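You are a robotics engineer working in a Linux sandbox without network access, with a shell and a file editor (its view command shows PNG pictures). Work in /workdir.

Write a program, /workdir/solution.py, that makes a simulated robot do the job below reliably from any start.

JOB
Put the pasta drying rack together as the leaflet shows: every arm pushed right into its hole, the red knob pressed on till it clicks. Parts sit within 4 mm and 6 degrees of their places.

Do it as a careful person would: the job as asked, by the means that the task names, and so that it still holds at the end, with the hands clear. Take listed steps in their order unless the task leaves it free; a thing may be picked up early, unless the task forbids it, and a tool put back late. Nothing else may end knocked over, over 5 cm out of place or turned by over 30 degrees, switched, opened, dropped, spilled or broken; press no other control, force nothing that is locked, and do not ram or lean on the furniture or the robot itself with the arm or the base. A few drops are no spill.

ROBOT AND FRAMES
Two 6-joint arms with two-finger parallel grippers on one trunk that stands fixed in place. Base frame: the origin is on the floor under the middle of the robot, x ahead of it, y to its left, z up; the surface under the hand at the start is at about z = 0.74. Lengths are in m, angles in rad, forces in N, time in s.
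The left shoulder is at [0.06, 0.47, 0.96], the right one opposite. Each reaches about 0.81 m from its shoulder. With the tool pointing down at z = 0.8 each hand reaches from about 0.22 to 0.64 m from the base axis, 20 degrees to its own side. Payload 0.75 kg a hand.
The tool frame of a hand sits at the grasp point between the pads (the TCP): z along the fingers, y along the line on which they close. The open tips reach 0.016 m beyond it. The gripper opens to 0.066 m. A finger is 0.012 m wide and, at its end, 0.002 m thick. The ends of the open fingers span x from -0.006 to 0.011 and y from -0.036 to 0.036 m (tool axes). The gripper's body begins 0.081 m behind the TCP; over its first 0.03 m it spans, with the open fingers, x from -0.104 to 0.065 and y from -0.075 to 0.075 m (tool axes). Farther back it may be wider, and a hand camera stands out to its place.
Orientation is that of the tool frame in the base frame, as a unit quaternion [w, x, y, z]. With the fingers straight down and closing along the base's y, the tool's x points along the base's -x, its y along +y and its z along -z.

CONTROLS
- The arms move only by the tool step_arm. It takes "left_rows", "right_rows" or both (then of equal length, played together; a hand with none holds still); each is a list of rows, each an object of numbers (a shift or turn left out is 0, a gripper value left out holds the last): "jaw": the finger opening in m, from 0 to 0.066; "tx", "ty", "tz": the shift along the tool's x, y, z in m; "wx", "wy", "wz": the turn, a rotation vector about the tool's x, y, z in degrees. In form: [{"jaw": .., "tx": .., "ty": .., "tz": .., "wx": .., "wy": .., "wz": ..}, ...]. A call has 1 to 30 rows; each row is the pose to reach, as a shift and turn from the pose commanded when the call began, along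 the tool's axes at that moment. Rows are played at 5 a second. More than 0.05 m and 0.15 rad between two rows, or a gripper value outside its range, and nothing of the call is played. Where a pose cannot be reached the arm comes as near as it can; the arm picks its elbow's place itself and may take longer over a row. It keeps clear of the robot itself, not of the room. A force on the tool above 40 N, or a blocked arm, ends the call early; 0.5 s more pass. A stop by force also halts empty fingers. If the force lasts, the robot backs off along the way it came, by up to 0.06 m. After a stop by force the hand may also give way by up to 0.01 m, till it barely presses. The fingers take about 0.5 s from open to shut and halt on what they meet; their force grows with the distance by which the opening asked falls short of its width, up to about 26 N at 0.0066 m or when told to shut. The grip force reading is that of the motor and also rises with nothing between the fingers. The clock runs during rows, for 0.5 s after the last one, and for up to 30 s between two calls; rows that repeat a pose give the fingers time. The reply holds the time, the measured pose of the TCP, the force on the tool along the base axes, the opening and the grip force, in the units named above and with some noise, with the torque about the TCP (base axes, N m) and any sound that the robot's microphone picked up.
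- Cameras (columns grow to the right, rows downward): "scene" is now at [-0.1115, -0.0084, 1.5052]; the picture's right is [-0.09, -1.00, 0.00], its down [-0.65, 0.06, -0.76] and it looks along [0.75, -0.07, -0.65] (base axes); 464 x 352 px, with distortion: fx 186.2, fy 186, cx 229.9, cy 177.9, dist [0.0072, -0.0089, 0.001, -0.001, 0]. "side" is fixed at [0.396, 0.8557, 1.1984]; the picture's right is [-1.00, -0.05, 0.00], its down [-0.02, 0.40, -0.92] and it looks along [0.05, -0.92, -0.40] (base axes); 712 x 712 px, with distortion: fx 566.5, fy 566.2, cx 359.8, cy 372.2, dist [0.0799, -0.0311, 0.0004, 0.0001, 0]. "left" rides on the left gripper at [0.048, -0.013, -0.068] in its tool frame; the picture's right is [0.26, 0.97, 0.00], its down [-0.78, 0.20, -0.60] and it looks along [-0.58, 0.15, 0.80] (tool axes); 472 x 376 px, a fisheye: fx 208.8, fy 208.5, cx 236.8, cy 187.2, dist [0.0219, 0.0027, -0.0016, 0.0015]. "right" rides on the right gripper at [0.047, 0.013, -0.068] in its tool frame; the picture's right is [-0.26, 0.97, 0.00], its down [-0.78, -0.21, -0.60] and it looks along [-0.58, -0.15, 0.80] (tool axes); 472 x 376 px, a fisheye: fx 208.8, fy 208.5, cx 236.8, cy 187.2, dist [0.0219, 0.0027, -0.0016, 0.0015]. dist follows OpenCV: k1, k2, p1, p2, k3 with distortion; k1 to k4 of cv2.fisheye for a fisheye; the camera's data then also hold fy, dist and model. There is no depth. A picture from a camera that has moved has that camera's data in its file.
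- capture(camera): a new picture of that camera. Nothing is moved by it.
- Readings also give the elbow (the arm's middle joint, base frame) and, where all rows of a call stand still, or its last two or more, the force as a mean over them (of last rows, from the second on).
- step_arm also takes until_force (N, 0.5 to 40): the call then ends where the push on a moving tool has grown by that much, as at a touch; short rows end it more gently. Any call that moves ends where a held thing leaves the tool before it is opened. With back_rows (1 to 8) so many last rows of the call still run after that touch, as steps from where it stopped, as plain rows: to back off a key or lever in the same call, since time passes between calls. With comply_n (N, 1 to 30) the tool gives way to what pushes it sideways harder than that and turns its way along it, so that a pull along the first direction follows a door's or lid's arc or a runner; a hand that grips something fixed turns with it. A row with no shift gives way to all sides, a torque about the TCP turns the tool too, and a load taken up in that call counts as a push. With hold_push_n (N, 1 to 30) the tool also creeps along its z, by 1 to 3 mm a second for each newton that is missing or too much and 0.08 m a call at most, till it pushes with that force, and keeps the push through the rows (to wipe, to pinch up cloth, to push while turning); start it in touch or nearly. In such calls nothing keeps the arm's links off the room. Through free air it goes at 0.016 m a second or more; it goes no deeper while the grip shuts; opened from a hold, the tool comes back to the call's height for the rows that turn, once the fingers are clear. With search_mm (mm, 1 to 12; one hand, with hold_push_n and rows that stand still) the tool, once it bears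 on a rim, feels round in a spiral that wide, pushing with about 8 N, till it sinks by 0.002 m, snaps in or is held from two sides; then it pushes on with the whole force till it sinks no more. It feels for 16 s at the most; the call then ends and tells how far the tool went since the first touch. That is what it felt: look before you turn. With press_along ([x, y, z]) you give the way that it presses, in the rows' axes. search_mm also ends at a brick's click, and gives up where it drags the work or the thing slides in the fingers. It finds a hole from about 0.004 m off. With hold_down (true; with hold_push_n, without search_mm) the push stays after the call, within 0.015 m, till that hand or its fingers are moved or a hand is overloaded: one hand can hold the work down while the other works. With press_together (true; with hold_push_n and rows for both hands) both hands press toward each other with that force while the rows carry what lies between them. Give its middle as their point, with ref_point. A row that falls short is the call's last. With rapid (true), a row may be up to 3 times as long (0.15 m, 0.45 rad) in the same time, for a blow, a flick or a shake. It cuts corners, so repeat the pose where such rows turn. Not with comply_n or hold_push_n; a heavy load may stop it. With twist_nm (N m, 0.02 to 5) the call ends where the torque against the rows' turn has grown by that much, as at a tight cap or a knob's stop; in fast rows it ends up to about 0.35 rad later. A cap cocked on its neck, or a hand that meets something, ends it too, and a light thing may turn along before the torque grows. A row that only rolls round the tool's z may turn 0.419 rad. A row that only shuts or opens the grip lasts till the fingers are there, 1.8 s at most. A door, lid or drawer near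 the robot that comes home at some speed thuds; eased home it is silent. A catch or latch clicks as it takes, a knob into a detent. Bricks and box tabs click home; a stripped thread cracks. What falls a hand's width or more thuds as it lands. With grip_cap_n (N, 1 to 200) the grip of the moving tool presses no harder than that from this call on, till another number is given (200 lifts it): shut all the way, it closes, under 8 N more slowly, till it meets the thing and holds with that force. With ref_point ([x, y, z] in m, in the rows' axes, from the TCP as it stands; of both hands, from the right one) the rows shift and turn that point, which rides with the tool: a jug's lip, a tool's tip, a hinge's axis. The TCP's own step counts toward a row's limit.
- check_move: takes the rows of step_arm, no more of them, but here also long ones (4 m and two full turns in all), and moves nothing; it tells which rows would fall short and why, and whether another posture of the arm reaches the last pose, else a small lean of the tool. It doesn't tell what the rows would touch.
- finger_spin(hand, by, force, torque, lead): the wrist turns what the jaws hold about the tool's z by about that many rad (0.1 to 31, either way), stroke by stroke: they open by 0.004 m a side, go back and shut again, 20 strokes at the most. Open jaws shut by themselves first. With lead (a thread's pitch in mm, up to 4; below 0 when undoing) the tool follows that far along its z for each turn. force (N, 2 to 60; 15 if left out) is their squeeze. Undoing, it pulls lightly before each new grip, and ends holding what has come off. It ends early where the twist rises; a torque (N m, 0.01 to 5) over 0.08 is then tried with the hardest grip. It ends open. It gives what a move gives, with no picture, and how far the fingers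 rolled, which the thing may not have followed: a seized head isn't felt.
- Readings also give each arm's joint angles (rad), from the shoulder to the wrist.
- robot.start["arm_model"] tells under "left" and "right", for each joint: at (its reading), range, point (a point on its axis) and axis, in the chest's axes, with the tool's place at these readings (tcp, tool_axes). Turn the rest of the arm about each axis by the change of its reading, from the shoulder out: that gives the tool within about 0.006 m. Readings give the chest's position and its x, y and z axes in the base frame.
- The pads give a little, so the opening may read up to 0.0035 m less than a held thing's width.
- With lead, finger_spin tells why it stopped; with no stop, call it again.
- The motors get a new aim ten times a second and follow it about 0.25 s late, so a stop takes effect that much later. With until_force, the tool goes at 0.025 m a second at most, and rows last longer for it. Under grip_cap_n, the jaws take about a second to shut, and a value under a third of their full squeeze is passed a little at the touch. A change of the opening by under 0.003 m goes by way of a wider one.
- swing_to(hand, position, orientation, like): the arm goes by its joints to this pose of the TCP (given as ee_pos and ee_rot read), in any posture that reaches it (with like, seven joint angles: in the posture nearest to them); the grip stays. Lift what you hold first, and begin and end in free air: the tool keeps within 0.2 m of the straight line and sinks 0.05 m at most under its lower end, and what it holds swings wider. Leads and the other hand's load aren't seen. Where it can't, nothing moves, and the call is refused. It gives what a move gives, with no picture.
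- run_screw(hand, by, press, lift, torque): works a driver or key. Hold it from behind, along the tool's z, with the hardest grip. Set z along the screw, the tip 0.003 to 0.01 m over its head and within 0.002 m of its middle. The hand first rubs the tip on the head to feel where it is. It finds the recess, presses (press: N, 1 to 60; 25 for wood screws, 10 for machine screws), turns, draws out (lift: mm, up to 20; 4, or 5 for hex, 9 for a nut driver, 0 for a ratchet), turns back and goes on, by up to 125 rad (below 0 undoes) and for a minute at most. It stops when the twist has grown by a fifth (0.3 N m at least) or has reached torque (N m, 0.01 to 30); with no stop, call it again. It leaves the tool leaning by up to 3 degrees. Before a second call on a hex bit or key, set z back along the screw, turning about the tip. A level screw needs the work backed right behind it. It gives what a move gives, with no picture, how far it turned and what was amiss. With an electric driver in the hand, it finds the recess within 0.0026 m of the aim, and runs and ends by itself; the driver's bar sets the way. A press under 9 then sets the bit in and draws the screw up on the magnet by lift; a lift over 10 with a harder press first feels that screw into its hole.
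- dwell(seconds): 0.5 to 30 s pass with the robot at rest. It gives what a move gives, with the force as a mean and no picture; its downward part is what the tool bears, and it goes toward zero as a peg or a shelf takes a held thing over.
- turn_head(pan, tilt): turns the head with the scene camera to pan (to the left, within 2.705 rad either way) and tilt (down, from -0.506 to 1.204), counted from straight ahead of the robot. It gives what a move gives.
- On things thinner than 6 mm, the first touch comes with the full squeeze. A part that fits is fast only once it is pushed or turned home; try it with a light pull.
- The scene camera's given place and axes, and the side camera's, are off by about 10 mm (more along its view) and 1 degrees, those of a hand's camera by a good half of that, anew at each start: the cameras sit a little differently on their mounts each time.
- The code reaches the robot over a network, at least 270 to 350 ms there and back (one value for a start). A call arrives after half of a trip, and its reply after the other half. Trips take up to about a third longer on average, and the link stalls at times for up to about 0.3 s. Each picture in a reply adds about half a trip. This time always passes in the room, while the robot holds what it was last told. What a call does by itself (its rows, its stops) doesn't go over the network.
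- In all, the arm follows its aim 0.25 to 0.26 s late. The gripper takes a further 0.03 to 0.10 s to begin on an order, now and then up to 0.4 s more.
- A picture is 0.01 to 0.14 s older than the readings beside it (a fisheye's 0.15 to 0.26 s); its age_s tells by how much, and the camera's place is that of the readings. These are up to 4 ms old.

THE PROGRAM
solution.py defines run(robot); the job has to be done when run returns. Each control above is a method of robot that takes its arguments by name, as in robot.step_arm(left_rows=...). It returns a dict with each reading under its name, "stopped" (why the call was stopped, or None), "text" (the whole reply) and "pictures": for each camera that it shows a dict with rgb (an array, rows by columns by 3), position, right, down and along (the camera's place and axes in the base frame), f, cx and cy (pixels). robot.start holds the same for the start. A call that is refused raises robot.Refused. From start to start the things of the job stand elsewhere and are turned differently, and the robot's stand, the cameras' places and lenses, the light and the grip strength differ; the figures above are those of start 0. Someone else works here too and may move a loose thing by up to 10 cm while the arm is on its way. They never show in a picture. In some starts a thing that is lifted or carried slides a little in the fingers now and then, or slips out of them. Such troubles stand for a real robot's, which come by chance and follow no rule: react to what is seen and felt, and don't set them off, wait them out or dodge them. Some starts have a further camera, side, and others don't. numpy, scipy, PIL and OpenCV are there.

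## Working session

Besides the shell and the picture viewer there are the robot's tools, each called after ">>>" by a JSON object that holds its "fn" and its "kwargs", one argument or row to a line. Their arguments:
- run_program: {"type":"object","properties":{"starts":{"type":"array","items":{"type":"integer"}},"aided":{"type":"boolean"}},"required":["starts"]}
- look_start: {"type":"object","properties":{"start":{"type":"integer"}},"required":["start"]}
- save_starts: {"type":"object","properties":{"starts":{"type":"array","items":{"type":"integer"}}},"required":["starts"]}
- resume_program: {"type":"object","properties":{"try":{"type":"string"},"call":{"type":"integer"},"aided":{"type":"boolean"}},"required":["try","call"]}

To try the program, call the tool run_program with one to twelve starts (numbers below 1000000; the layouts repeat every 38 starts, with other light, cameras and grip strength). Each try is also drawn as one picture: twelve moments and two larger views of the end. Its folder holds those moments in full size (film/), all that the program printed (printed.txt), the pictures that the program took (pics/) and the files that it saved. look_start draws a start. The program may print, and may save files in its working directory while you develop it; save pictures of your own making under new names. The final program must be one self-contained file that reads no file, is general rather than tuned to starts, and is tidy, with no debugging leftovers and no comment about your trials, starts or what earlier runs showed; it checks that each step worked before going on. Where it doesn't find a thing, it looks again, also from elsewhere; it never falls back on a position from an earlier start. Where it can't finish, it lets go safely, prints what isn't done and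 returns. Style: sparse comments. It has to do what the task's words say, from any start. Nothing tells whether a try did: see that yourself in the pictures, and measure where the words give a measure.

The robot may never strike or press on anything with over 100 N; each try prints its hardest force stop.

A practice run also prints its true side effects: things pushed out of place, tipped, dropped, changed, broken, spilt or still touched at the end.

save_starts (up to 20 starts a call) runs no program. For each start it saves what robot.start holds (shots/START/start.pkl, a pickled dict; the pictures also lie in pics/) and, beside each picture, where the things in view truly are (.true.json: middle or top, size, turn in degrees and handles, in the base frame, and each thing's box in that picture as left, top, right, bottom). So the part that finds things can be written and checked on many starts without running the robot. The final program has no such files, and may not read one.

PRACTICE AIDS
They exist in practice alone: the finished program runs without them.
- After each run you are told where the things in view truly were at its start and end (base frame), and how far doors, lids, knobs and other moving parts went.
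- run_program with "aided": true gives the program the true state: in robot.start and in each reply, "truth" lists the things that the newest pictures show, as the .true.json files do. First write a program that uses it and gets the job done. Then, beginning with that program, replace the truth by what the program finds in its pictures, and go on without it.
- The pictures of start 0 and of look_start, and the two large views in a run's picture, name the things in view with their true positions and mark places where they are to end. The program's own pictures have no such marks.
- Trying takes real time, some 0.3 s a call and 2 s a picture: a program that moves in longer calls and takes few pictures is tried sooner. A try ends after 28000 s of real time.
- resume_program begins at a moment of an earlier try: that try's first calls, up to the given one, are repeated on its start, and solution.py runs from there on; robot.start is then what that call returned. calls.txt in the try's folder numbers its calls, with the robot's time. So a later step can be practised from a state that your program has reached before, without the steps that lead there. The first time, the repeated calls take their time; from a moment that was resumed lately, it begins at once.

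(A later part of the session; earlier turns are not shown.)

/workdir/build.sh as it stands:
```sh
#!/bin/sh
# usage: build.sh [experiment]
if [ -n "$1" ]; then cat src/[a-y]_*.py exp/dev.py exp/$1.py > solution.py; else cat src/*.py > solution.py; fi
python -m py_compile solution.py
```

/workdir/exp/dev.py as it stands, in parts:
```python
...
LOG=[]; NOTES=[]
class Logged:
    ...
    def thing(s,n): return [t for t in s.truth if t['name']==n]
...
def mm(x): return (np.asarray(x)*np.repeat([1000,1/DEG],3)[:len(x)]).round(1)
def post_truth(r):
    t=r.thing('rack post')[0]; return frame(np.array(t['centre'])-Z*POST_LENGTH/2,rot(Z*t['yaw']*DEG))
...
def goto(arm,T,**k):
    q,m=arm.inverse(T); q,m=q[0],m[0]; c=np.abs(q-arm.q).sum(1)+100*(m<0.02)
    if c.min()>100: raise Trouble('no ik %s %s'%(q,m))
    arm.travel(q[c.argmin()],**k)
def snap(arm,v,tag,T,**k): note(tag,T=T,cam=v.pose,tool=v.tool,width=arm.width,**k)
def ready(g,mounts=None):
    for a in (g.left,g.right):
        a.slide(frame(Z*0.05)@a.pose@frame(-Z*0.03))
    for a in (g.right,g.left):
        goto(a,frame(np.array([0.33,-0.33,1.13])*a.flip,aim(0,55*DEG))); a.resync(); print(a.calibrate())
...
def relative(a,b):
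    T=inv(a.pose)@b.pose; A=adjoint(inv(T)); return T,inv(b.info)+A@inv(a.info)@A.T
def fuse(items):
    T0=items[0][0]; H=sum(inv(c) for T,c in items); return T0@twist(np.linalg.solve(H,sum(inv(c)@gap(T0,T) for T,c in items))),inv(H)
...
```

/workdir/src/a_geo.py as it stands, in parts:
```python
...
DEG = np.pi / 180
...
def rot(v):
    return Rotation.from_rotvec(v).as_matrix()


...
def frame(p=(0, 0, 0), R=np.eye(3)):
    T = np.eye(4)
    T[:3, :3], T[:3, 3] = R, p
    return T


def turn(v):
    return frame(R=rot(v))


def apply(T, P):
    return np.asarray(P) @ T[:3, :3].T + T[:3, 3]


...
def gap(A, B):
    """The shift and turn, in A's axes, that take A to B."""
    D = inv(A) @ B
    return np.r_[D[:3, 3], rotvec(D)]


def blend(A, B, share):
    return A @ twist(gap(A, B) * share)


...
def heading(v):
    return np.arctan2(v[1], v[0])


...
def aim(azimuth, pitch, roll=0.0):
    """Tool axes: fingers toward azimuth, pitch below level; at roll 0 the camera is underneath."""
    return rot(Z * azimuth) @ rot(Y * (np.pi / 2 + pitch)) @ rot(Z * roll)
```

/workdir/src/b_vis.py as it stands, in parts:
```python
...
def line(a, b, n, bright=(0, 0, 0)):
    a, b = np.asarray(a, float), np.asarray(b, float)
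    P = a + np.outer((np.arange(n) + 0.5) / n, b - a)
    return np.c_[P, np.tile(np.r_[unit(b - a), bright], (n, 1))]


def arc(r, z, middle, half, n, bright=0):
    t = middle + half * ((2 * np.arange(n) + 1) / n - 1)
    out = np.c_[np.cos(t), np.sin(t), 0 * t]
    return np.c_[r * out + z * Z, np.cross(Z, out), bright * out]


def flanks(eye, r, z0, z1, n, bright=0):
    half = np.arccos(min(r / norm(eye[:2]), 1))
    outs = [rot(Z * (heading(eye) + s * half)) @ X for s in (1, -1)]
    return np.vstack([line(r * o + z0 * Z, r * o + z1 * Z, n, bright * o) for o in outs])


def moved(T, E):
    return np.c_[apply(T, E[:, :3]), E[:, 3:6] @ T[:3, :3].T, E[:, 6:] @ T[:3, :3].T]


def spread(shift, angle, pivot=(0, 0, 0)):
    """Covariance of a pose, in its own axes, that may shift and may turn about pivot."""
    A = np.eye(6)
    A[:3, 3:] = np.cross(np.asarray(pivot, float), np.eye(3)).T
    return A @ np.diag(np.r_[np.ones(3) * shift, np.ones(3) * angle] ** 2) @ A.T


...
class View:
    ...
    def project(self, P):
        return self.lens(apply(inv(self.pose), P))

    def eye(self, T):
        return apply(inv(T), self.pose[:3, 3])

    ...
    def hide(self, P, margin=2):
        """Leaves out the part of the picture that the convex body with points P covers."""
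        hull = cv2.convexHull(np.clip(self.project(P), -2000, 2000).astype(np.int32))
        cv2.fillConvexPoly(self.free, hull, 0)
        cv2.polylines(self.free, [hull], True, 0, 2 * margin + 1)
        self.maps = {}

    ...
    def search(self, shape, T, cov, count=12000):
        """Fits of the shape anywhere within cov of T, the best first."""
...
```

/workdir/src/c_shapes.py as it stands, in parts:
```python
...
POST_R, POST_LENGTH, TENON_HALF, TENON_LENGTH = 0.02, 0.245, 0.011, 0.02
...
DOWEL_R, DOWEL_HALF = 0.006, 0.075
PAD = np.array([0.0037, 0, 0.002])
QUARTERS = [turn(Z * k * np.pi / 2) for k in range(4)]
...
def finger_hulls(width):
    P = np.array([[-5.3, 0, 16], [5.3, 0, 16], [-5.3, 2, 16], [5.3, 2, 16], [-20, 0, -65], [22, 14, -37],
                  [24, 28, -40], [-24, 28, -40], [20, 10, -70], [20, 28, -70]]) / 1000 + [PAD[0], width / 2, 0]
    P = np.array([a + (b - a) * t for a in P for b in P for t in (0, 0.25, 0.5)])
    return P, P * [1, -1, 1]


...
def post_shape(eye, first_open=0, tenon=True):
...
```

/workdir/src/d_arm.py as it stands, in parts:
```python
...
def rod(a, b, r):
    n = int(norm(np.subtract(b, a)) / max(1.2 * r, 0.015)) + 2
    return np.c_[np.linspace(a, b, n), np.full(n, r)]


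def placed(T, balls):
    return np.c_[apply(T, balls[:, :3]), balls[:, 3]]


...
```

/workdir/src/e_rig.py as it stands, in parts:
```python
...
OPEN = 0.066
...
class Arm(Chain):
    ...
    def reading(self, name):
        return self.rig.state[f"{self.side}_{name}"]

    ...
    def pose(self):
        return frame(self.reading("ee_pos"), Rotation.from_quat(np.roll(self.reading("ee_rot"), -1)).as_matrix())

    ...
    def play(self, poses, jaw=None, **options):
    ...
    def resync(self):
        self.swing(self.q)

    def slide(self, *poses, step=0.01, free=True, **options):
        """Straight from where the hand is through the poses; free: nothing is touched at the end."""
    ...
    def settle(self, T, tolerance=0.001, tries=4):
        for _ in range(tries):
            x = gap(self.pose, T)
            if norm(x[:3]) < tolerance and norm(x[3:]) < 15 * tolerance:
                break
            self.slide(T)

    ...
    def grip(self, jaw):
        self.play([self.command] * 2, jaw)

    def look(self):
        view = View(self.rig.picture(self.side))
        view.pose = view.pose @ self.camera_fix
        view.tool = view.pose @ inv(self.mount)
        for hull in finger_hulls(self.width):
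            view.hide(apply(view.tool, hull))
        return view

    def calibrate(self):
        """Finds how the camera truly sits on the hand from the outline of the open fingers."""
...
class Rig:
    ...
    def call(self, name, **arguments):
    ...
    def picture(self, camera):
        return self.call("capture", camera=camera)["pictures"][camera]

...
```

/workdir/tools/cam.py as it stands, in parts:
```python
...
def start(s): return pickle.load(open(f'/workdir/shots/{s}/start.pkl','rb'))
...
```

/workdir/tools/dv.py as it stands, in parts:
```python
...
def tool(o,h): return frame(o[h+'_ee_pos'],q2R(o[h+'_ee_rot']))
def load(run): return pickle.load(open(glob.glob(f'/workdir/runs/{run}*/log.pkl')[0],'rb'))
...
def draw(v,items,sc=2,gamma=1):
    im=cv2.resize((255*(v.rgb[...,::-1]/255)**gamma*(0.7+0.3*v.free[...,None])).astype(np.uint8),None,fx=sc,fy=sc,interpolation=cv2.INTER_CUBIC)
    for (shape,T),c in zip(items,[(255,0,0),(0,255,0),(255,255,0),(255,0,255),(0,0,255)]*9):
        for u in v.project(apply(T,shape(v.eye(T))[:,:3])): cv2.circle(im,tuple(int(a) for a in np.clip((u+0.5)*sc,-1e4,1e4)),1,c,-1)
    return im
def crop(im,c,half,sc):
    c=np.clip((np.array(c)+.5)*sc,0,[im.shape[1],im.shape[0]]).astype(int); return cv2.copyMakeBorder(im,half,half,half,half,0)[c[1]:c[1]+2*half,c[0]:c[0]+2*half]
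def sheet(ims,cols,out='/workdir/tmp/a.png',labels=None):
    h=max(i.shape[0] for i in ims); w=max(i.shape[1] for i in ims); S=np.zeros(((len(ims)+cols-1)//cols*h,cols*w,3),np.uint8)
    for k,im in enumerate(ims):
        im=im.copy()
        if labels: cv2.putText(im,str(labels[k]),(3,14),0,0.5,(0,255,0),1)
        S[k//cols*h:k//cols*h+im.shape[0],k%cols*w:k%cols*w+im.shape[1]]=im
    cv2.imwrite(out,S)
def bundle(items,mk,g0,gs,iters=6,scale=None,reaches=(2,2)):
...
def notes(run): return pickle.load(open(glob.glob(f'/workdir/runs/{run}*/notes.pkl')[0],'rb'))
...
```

View /workdir/tmp/a.png

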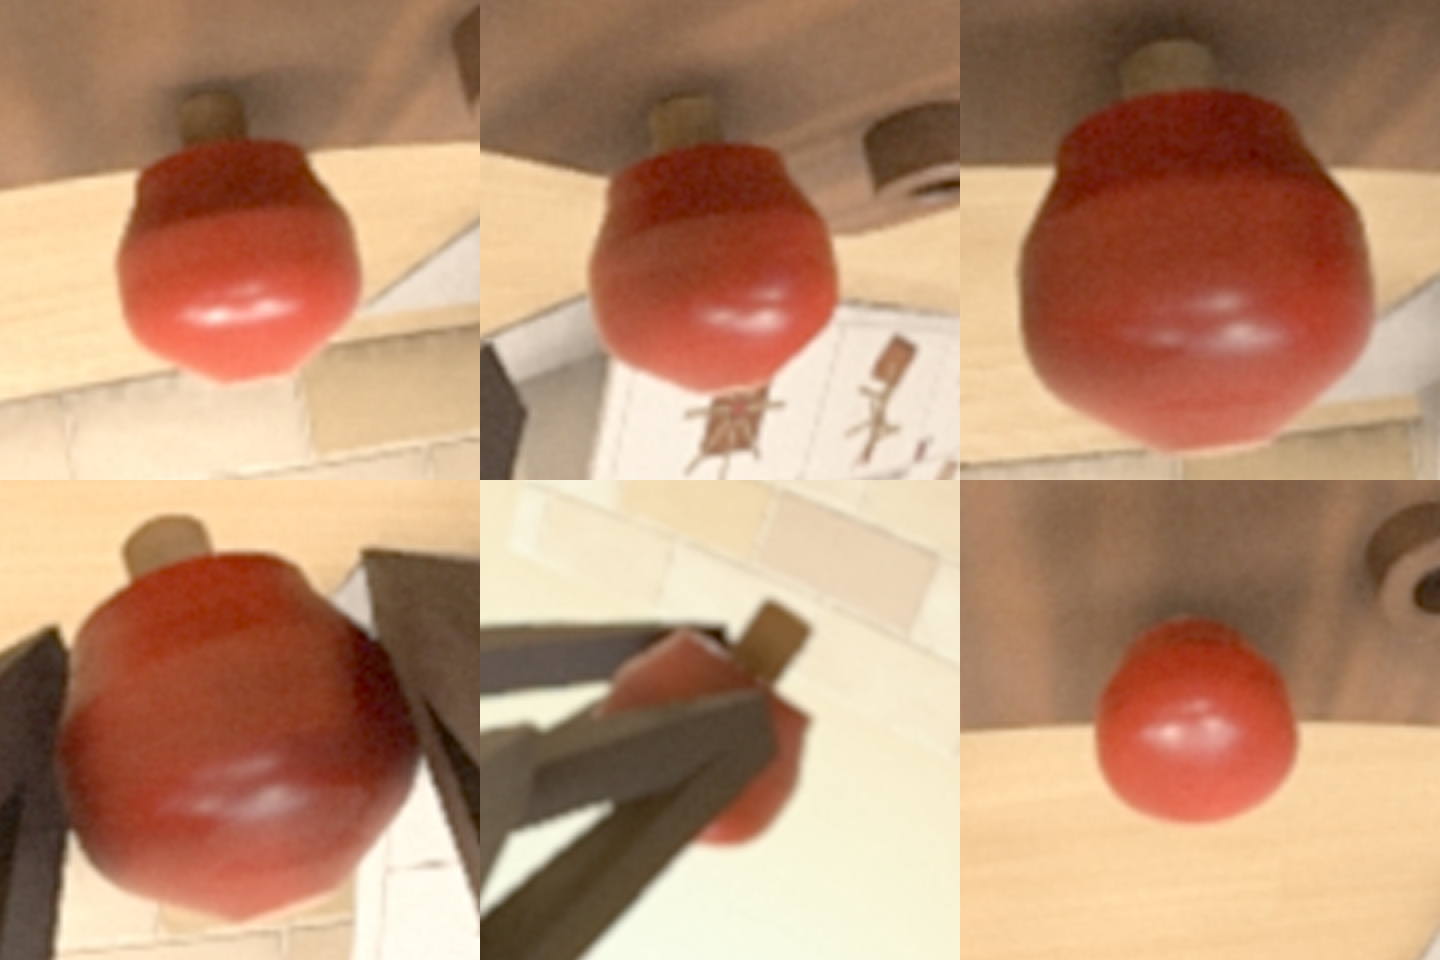

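```bash
cd /workdir; cat > tmp/k1.py <<'EOF'
exec(open('/workdir/tools/dv.py').read())
def lathe(eye, profile, step=0.002):
    d = np.diff(profile, axis=0)
    n = np.c_[d[:, 1], -d[:, 0]]
    edge = np.arccos(np.clip((n[:, 0] * profile[:-1, 0] - n[:, 1] * (eye[2] - profile[:-1, 1])) / (n[:, 0] * norm(eye[:2]) + 1e-12), -1, 1))
    E = []
    for k, t in enumerate(edge):
        for s in (1, -1):
            a, b = (rot(Z * (heading(eye) + s * t)) @ [r, 0, z] for r, z in profile[k:k + 2])
            if 0 < t < np.pi: E.append(line(a, b, 4))
            if k and abs(t-edge[k-1])>0.25: E.append(arc(*profile[k], heading(eye) + s * (t + edge[k - 1]) / 2, abs(t - edge[k - 1]) / 2, 4))
    return np.vstack(E)
def mk(g,arg):
    prof=np.array([[0,g[0]],[g[1],g[0]],[g[2],g[3]],[g[4],g[5]],[g[6],g[7]],[g[8],g[9]],[g[10],g[11]],[0,g[11]]])
    def sh(eye):
        e=np.array([eye[0],eye[1],eye[2]])
        hid=g[0]-max(eye[2]-g[0],0)*(g[1]-g[12])/(norm(eye[:2])-g[1])
        E=[lathe(eye,prof)]
        if hid>0.003: E+=[flanks(eye,g[12],0.001,hid-0.001,4),arc(g[12]-.0003,0,heading(eye),1.0,5)]
        return np.vstack(E)
    return sh
g0=np.array([12,14,14.3,15,17.5,23,17.4,29,13.5,37.5,4,43,4.5])/1000
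L=load('031'); N=notes('031'); items=[]
mount=inv(N[0]['tool'])@N[0]['cam']; 
fix=inv(View(L[13][2]['pictures']['right']).pose)@N[0]['cam']
K0=frame([0.623,-0.289,0.7515])
for i,c in ((13,'right'),(15,'right'),(18,'right'),(27,'right'),(32,'right'),(36,'left')):
    v=View(L[i][2]['pictures'][c])
    if c=='right':
        v.pose=v.pose@fix
        for h in finger_hulls(L[i-1][2]['right_width']): v.hide(apply(v.pose@inv(mount),h))
    T=K0 if i<30 else tool(L[i-1][2],'right')@inv(tool(L[29][2],'right'))@K0
    if c=='left':
        for h in finger_hulls(.032):
            pass
    cov=spread(0.008,[0.06,0.06,0.001],Z*.025); f=v.search(mk(g0,0),T,cov)[0]; print(i,f.share,gap(T,f.pose)); items.append([v,f.pose,cov,T,0])
g=bundle(items,mk,g0,np.array([2]*11+[0.1,1])/1000,8)
ims=[crop(draw(v,[(mk(g,0),T)],4,0.6),v.project(apply(T,Z*.022)),240,4) for v,T,*_ in items]; sheet(ims,3)
for v,T,c,p,_ in items: print(gap(p,T))
EOF
python tmp/k1.py
```

```text
13 0.6463239743933552 [ 0.0006 -0.0039 -0.0021 -0.0109  0.0061  0.0001]
15 0.5920322828929967 [ 0.0043 -0.002  -0.0046  0.0113  0.0029 -0.    ]
18 0.6492463862285925 [ 0.0105 -0.0057 -0.0007  0.0034 -0.0214 -0.    ]
27 0.5573984329438109 [ 0.0094 -0.001   0.0035  0.0126  0.0021  0.    ]
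32 0.5705367318521458 [ 0.0087  0.0052  0.003  -0.0673 -0.0355  0.0001]
36 0.4365189670703875 [ 0.0078  0.0085 -0.0031 -0.0729 -0.0574 -0.0004]
0 share 0.573 [12.16 13.79 14.19 15.52 17.43 23.   17.39 29.68 13.77 37.14  4.   43.    4.53]
1 share 0.620 [12.14 13.62 14.07 15.64 17.41 22.89 17.44 30.06 13.98 36.87  3.98 43.    4.56]
2 share 0.654 [12.1  13.46 14.01 15.62 17.39 22.84 17.47 30.35 14.15 36.7   4.01 43.    4.6 ]
3 share 0.670 [12.   13.31 13.99 15.6  17.39 22.83 17.49 30.53 14.27 36.61  4.02 43.    4.62]
4 share 0.678 [11.89 13.17 13.92 15.49 17.4  22.81 17.48 30.7  14.37 36.51  4.01 43.    4.67]
5 share 0.689 [11.75 13.05 13.86 15.33 17.42 22.8  17.47 30.84 14.56 36.34  3.95 43.    4.73]
6 share 0.707 [11.65 12.98 13.82 15.22 17.44 22.8  17.47 30.99 14.76 36.14  3.95 43.    4.82]
7 share 0.721 [11.56 12.94 13.79 15.1  17.47 22.78 17.47 31.15 14.94 36.01  3.95 43.    4.91]
sd [0.14 0.07 0.11 0.29 0.07 0.18 0.07 0.18 0.12 0.12 0.17 0.03 0.04]
[-0.0003 -0.0028 -0.0029  0.0283  0.0454 -0.    ]
[ 0.0031 -0.0014 -0.004   0.0379 -0.0127  0.    ]
[ 0.0098 -0.0053 -0.0006  0.0327 -0.0125 -0.    ]
[ 0.0096 -0.0004  0.0035  0.0365 -0.0192  0.    ]
[ 0.009   0.0049  0.0032 -0.0735 -0.0527  0.    ]
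[ 0.007   0.0091 -0.0031 -0.0872 -0.069   0.    ]
```

View /workdir/tmp/a.png

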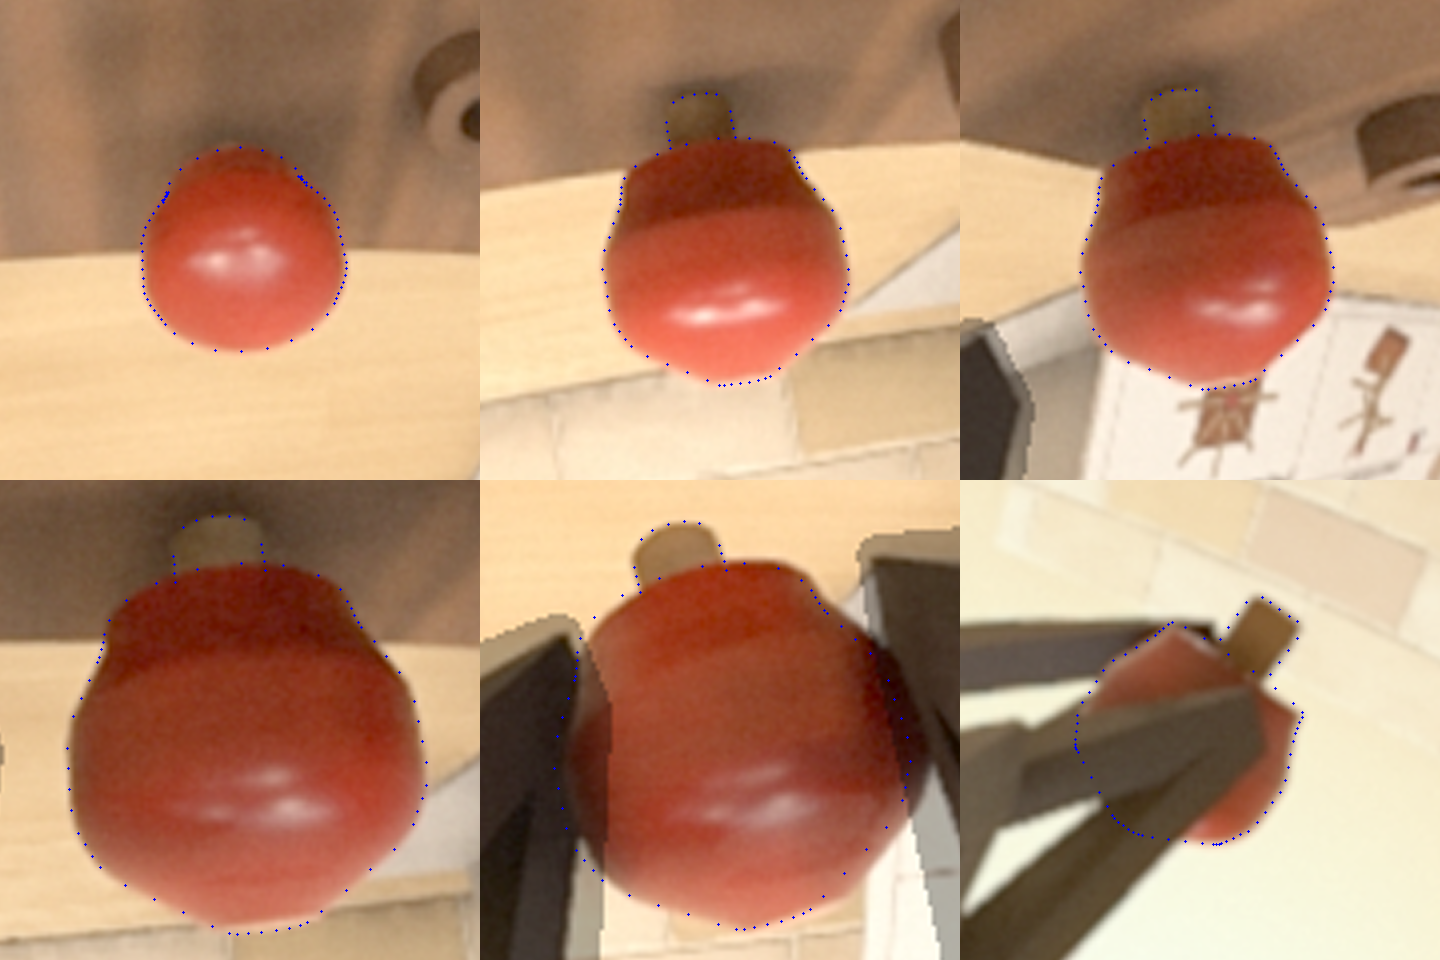

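```bash
cd /workdir; sed -i 's/^g0=.*/g0=np.array([11.5,12.9,13.3,15,17.5,22.8,17.5,31,15,36,4,43,4.9])\/1000/; s/np.array(\[2\]\*11+\[0.1,1\])\/1000,8/np.array([2,2,2,2,0.03,2,2,2,2,2,2,0.1,1])\/1000,25/' tmp/k1.py; python tmp/k1.py | tail -12
```

```text
20 share 0.790 [11.39 12.87 13.64 14.79 17.5  22.88 17.43 31.76 15.32 35.74  4.21 42.99  5.03]
21 share 0.790 [11.39 12.88 13.65 14.85 17.5  22.85 17.43 31.78 15.32 35.74  4.21 43.    5.03]
22 share 0.788 [11.4  12.88 13.65 14.82 17.5  22.86 17.43 31.78 15.32 35.75  4.22 42.99  5.03]
23 share 0.790 [11.4  12.87 13.65 14.84 17.5  22.85 17.43 31.78 15.32 35.74  4.21 42.99  5.03]
24 share 0.788 [11.4  12.87 13.65 14.83 17.5  22.86 17.43 31.77 15.31 35.74  4.2  43.    5.03]
sd [0.13 0.06 0.1  0.26 0.01 0.16 0.07 0.17 0.11 0.11 0.16 0.03 0.04]
[ 0.0003 -0.0027 -0.0034  0.0302  0.0355 -0.    ]
[ 0.0023 -0.0014 -0.0042  0.0366  0.0361  0.    ]
[ 0.0097 -0.0052 -0.0007  0.0311 -0.0019 -0.    ]
[ 0.0098 -0.0003  0.0034  0.0399 -0.0181  0.    ]
[ 0.008   0.0047  0.0041 -0.128  -0.0776 -0.    ]
[ 0.0058  0.0098 -0.0034 -0.0544 -0.0177  0.    ]
```

View /workdir/tmp/a.png

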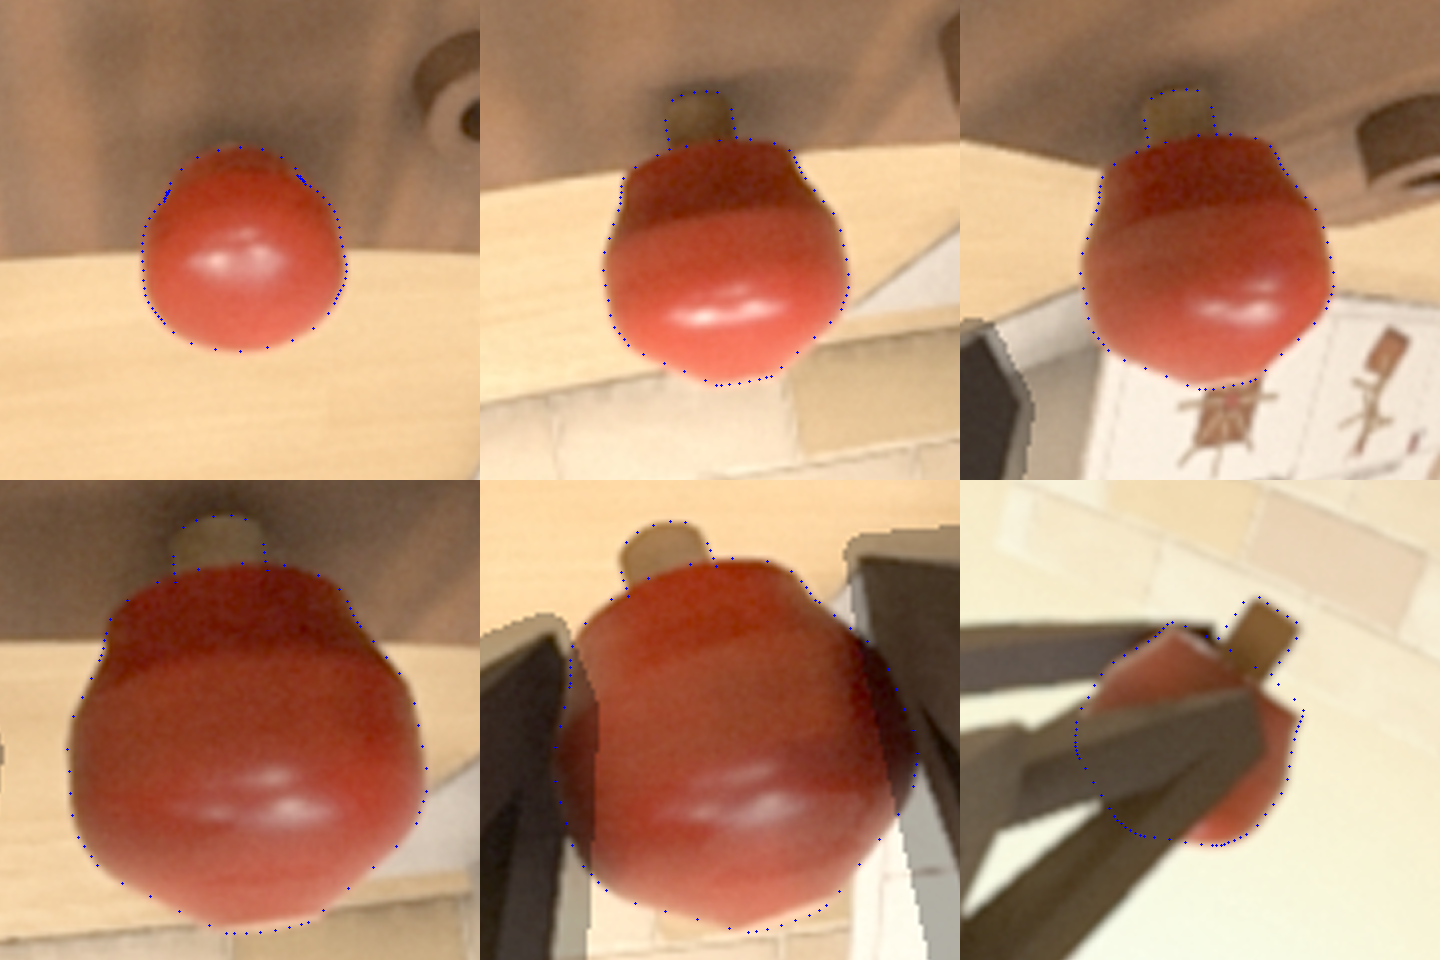

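```bash
cd /workdir; cat >> src/c_shapes.py <<'EOF'
def lathe(eye, profile):
    """Outline of a turned body whose profile is given as rows of radius and height."""
    (r, z), (dr, dz) = profile[:-1].T, np.diff(profile, axis=0).T
    edge = np.arccos(np.clip((dz * r + dr * (eye[2] - z)) / (dz * norm(eye[:2]) + 1e-12), -1, 1))
    E = []
    for (k, t), s in itertools.product(enumerate(edge), (1, -1)):
        if 0 < t < np.pi:
            E.append(moved(turn(Z * (heading(eye) + s * t)), line(*np.insert(profile[k:k + 2], 1, 0, 1), 4)))
        if k and abs(t - edge[k - 1]) > 0.25:
            E.append(arc(*profile[k], heading(eye) + s * (t + edge[k - 1]) / 2, abs(t - edge[k - 1]) / 2, 4))
    return np.vstack(E)


def knob_shape(eye, peg=True):
    E = [lathe(eye, KNOB)]
    seen = PEG_LENGTH - max(eye[2] - PEG_LENGTH, 0) * 0.008 / max(norm(eye[:2]) - 0.013, 1e-3)
    if peg and seen > 0.003:
        E += [flanks(eye, PEG_R, 0.001, seen - 0.001, 5), arc(PEG_R - 0.0003, 0, heading(eye), 1, 5)]
    return np.vstack(E)


EOF
python - <<'EOF'
s=open('/workdir/src/c_shapes.py').read()
s=s.replace("PAD = np","PEG_R, PEG_LENGTH = 0.0049, 0.0118\nKNOB = np.array([[0, 11.8], [12.9, 11.8], [13.6, 15], [17.5, 22.9], [17.4, 31.7], [15.3, 35.7], [4.2, 43], [0, 43]]) / 1000\nPAD = np",1)
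open('/workdir/src/c_shapes.py','w').write(s)
EOF
cat > exp/e21.py <<'EOF'
def main(r):
    g=Rig(r); L,R=g.left,g.right
    L.resync(); R.resync()
    ready(g)
    P=P0=post_truth(r); g.bodies['post']=placed(P,rod(Z*.02,Z*.23,.021))
    K=frame(np.array(r.thing('top knob')[0]['centre'])-Z*.0215)
    G=frame(apply(K,Z*.028),aim(20*DEG,50*DEG))@frame(-PAD-Z*0.005); inhand=inv(G)@K
    goto(R,G@frame(-Z*0.06))
    for back in (0.025,0):
        v=R.look(); f=v.search(knob_shape,K,spread(0.008,[0.03,0.03,0.001],v.eye(K)))[0]; snap(R,v,'knob',f.pose); print('knob %.2f'%f.share,mm(gap(K,f.pose)))
        K=f.pose; G=K@inv(inhand); R.slide(G@frame(-Z*back))
    R.settle(G,0.0015); R.grip(0.04); R.grip(0); print(R.width); inhand=inv(R.pose)@K
    R.slide(frame(Z*0.06)@R.pose); R.load=placed(inhand,np.array([[0,0,.027,.019],[0,0,.005,.007]]))
    H=frame(apply(P,Z*POST_LENGTH),rot(Z*30*DEG))
    goto(R,H@frame(Z*0.02)@inv(inhand))
    goto(L,frame(H[:3,3]-Z*0.01,aim(-65*DEG,35*DEG))@frame([0,0,-0.065]),ignore=('arm',))
    sh=lambda e:post_shape(e,0,False)
    def see(a):
        v=a.look(); 
        p=v.search(sh,P,spread(0.008,0.04,Z*0.22))[0]; snap(a,v,'post',p.pose)
        if a is L:
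            for h in finger_hulls(R.width): v.hide(apply(p.pose@inv(P)@R.pose,h),3)
        D=p.pose@inv(P)@R.pose@inhand
        f=v.search(knob_shape,D,spread(0.006,[0.05,0.05,0.001],Z*.025),4000)[0]; snap(a,v,'held',f.pose)
        rel=inv(p.pose@inv(P)@H)@f.pose; cov=relative(p,f)[1]
        print(len(LOG)-1,a.side,'%.2f %.2f'%(p.share,f.share),'seen',mm(gap(np.eye(4),rel))[:5],'sd',mm(np.sqrt(np.diag(cov)))[:5],'read',mm(gap(H,R.pose@inhand))[:5],R.reading('wrist_force'),[(t['centre'],t['tilt']) for t in r.truth if t['name'] in('rack post','top knob')])
        return rel,cov
    def both(): return inv(R.pose)@H@fuse([see(L),see(R)])[0]
    inhand=both(); R.slide(H@frame(Z*0.008)@inv(inhand)); inhand=both()
    def nudge(x,gain=0.8):
        e=apply(H,x)-(R.pose@inhand)[:3,3]; R.play([frame(e*gain)@R.command]); print('   ',mm(gap(H,R.pose@inhand))[:3])
    nudge([0,0,0.005]); inhand=blend(inhand,both(),0.5)
    for s in (0.003,0.001,-0.002,-0.005): nudge([0,0,s])
    both()
    for F in (4,8,14,22):
        o=g.call('step_arm',right_rows=[{}]*12,hold_push_n=F,press_along=(R.command[:3,:3].T@-Z).tolist()); print('F',F); see(L)
    R.resync(); R.grip(OPEN); R.slide(R.pose@frame(-Z*0.05)); L.look(); R.look(); print(r.thing('top knob'),r.thing('rack post'))
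EOF
./build.sh e21
```

```text
(no output)
```

>>> {"fn": "resume_program", "kwargs": {
  "try": "014_start30",
  "call": 49,
  "aided": true
}}

```text
start 30: the program ran to its end; ended at 143 s after 50 calls; force stops 0; side effects: none; picture: runs/032_start30/film.png
truly, at the start (base frame, m): rack foot middle [0.433, 0.023, 0.753], turned -39.0 degrees; rack post middle [0.514, 0.197, 0.862], turned 94.0 degrees; drying arm middle [0.349, 0.33, 0.77], turned -90.0 degrees; drying arm middle [0.375, -0.248, 0.77], turned -97.0 degrees; drying arm middle [0.397, 0.33, 0.77], turned -90.0 degrees; drying arm middle [0.423, -0.253, 0.77], turned -97.0 degrees; drying arm middle [0.445, 0.33, 0.77], turned -90.0 degrees; drying arm middle [0.471, -0.259, 0.77], turned -97.0 degrees; drying arm middle [0.493, 0.33, 0.77], turned -90.0 degrees; drying arm middle [0.518, -0.264, 0.77], turned -97.0 degrees; top knob middle [0.623, -0.289, 0.773], turned 30.0 degrees; drying board middle [0.475, 0.33, 0.756], turned -90.0 degrees; drying board middle [0.498, -0.262, 0.754], turned -97.0 degrees
truly, at the end (base frame, m): rack foot middle [0.433, 0.023, 0.753], turned -38.0 degrees; rack post middle [0.433, 0.023, 0.867], turned 52.0 degrees; drying arm middle [0.349, 0.33, 0.77], turned -90.0 degrees; drying arm middle [0.375, -0.248, 0.77], turned -97.0 degrees; drying arm middle [0.397, 0.33, 0.77], turned -90.0 degrees; drying arm middle [0.423, -0.253, 0.77], turned -97.0 degrees; drying arm middle [0.445, 0.33, 0.77], turned -90.0 degrees; drying arm middle [0.471, -0.259, 0.77], turned -97.0 degrees; drying arm middle [0.493, 0.33, 0.77], turned -90.0 degrees; drying arm middle [0.518, -0.264, 0.77], turned -97.0 degrees; top knob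 middle [0.433, 0.023, 1.0], turned 60.0 degrees; drying board middle [0.475, 0.33, 0.756], turned -90.0 degrees; drying board middle [0.498, -0.262, 0.754], turned -97.0 degrees
.433, 0.023, 0.867], 0), ([0.428, 0.027, 1.033], 3)]
25 right 0.87 0.65 seen [-1.8  4.8 22.8 -2.4 -3.5] sd [1.  0.4 0.6 0.8 1.4] read [-1.6  2.1 19.5  0.2 -0.1] [-6.3, -9.6, -1.8] [([0.433, 0.023, 0.867], 0), ([0.428, 0.027, 1.033], 3)]
27 left 0.72 0.89 seen [ 0.5 -4.8  7.5 -0.4  0.7] sd [0.5 1.9 0.5 2.3 1. ] read [ 0.5 -1.9  8.2 -0.2  0.2] [0.8, 1.9, 5.0] [([0.433, 0.023, 0.867], 0), ([0.434, 0.022, 1.017], 1)]
28 right 0.75 0.68 seen [-0.3 -1.9  6.3 -0.5 -0.2] sd [0.8 0.4 0.6 0.8 1.3] read [ 0.5 -1.9  8.2 -0.2  0.2] [0.8, 1.9, 5.0] [([0.433, 0.023, 0.867], 0), ([0.434, 0.022, 1.017], 1)]
    [ 0.  -1.7  5.2]
30 left 0.70 0.92 seen [ 0.8 -4.8  5.1 -0.7  0.7] sd [0.5 1.9 0.5 2.2 1. ] read [ 0.  -1.7  5.2 -0.   0. ] [1.5, 1.2, 4.4] [([0.433, 0.023, 0.867], 0), ([0.434, 0.022, 1.015], 1)]
31 right 0.68 0.66 seen [ 0.  -1.8  3.3 -0.1 -0.3] sd [0.8 0.4 0.6 0.8 1.3] read [ 0.  -1.7  5.2 -0.   0. ] [1.5, 1.2, 4.4] [([0.433, 0.023, 0.867], 0), ([0.434, 0.022, 1.014], 1)]
    [-0.5 -1.1  2. ]
    [-1.  -0.   1.6]
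    [ 0.6  0.8 -1.2]
    [ 0.6  0.9 -4. ]
36 left 0.71 0.90 seen [ 0.4 -3.4 -3.7 -1.5  0.7] sd [0.4 1.9 0.6 2.2 1.1] read [ 0.6  0.9 -4.   0.3  0.1] [1.1, 2.9, 4.2] [([0.433, 0.023, 0.868], 0), ([0.434, 0.024, 1.007], 1)]
37 right 0.62 0.54 seen [ 0.6 -0.3 -3.6 -0.6 -0.8] sd [1.  0.5 0.5 1.1 1.9] read [ 0.6  0.9 -4.   0.3  0.1] [1.1, 2.9, 4.2] [([0.433, 0.023, 0.868], 0), ([0.434, 0.024, 1.006], 1)]
38 NOTE ['heard: snap']
F 4
39 left 0.67 0.51 seen [  0.4  -3.8 -11.6  -0.1  -0.1] sd [0.8 3.2 1.3 3.3 2.1] read [  2.8   1.3 -11.4   0.6  -0.6] [3.4, 4.8, 8.5] [([0.434, 0.024, 0.868], 1), ([0.435, 0.026, 1.0], 1)]
F 8
41 left 0.67 0.20 seen [ -0.7  16.6 -30.    0.8  -1.4] sd [1.5 2.5 0.9 4.1 3.1] read [  4.4   2.2 -11.6   0.9  -1.5] [6.3, 8.0, 12.0] [([0.434, 0.025, 0.868], 1), ([0.436, 0.027, 1.0], 1)]
F 14
43 left 0.69 0.22 seen [ -1.2  18.2 -30.8   1.5  -0.9] sd [1.2 2.6 0.6 4.  2.6] read [  7.4   3.1 -11.5   1.5  -2.9] [4.1, 6.1, 17.3] [([0.435, 0.026, 0.868], 2), ([0.437, 0.029, 1.0], 2)]
F 22
45 left 0.65 0.33 seen [ 31.4  15.9 -36.1   1.2  -0.4] sd [1.  2.2 1.1 2.6 1.9] read [ 11.9   5.3 -11.7   2.5  -5.1] [5.0, 7.2, 26.4] [([0.436, 0.027, 0.868], 3), ([0.439, 0.032, 1.0], 3)]
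[{'name': 'top knob', 'centre': [0.433, 0.023, 1.0], 'size': [0.035, 0.035, 0.043], 'yaw': 60.0, 'tilt': 0, 'foot_top_z': [0.978, 1.021]}] [{'name': 'rack post', 'centre': [0.433, 0.023, 0.867], 'size': [0.04, 0.04, 0.245], 'yaw': 52.0, 'tilt': 0, 'foot_top_z': [0.745, 0.99]}]
```

```bash
cd /workdir
cat > tmp/s1.py <<'EOF'
exec(open('/workdir/tools/dv.py').read())
A=[]
for s in range(40):
    d=cam.start(s); p=d['pictures']['scene']
    A.append(np.r_[d['left_ee_pos'],d['right_ee_pos'],d['left_joint angles'][4:],d['right_joint angles'][4:],p['position'],d['head pan, tilt']])
A=np.array(A); print(A.min(0)); print(A.max(0)); print(A[:8,:6]); print([k for k in d if k!='pictures'])
print({k:v for k,v in p.items() if k!='rgb'})
EOF
python tmp/s1.py
```

```text
[ 0.2617  0.123   0.986   0.2712 -0.15    0.9563 -0.002   1.316   0.04   -0.002   1.408   0.768  -0.1394 -0.0158  1.4716 -0.175   0.63  ]
[ 0.4707  0.4566  1.0893  0.3916  0.0181  1.0883  0.003   1.698   1.038   0.005   1.957   1.129  -0.1084  0.026   1.5133  0.293   1.117 ]
[[ 0.3437  0.2373  1.0856  0.3509 -0.0257  0.9573]
 [ 0.3455  0.2351  1.0881  0.3916 -0.1419  0.9594]
 [ 0.4204  0.4072  1.0256  0.3512 -0.0263  1.0007]
 [ 0.4262  0.3957  1.02    0.3493 -0.0452  1.0029]
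 [ 0.4243  0.3254  1.0449  0.285  -0.0424  1.0475]
 [ 0.3614  0.2094  0.9972  0.3376 -0.101   1.019 ]
 [ 0.4252  0.393   1.0865  0.3513 -0.0176  0.9578]
 [ 0.3975  0.4492  1.0855  0.3521  0.0181  0.9574]]
['stopped', 'text', 't', 'left_ee_pos', 'left_ee_rot', 'left_wrist_force', 'left_moment', 'left_width', 'left_grasp_force', 'left_joint angles', 'left_elbow', 'right_ee_pos', 'right_ee_rot', 'right_wrist_force', 'right_moment', 'right_width', 'right_grasp_force', 'right_joint angles', 'right_elbow', 'chest position', 'chest axes', 'head pan, tilt', 'arm_model']
{'position': array([-0.1222,  0.0001,  1.4881]), 'right': array([ 0.0018, -1.    ,  0.    ]), 'down': array([-0.7843, -0.0014, -0.6204]), 'along': array([ 0.6204,  0.0011, -0.7843]), 'f': 214.8, 'cx': 229.9, 'cy': 177.9, 'fy': 214.5, 'dist': array([ 0.0072, -0.0089,  0.001 , -0.001 ,  0.    ]), 'model': 'radial', 'age_s': 0.013}
```

```bash
cd /workdir; cat > exp/e22.py <<'EOF'
def main(r):
    g=Rig(r); L,R=g.left,g.right
    for a in (L,R):
        a.slide(frame(Z*max(1.1-a.pose[2,3],0.01))@a.pose,step=0.025)
    for a in (L,R):
        goto(a,frame(np.array([0.33,-0.44,1.13])*a.flip,aim(0,55*DEG))); print(a.calibrate())
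    for pan,tilt in ((0,0.85),(0.0,0.45)):
        g.call('turn_head',pan=pan,tilt=tilt); g.picture('scene')
EOF
./build.sh e22
```

```text
(no output)
```

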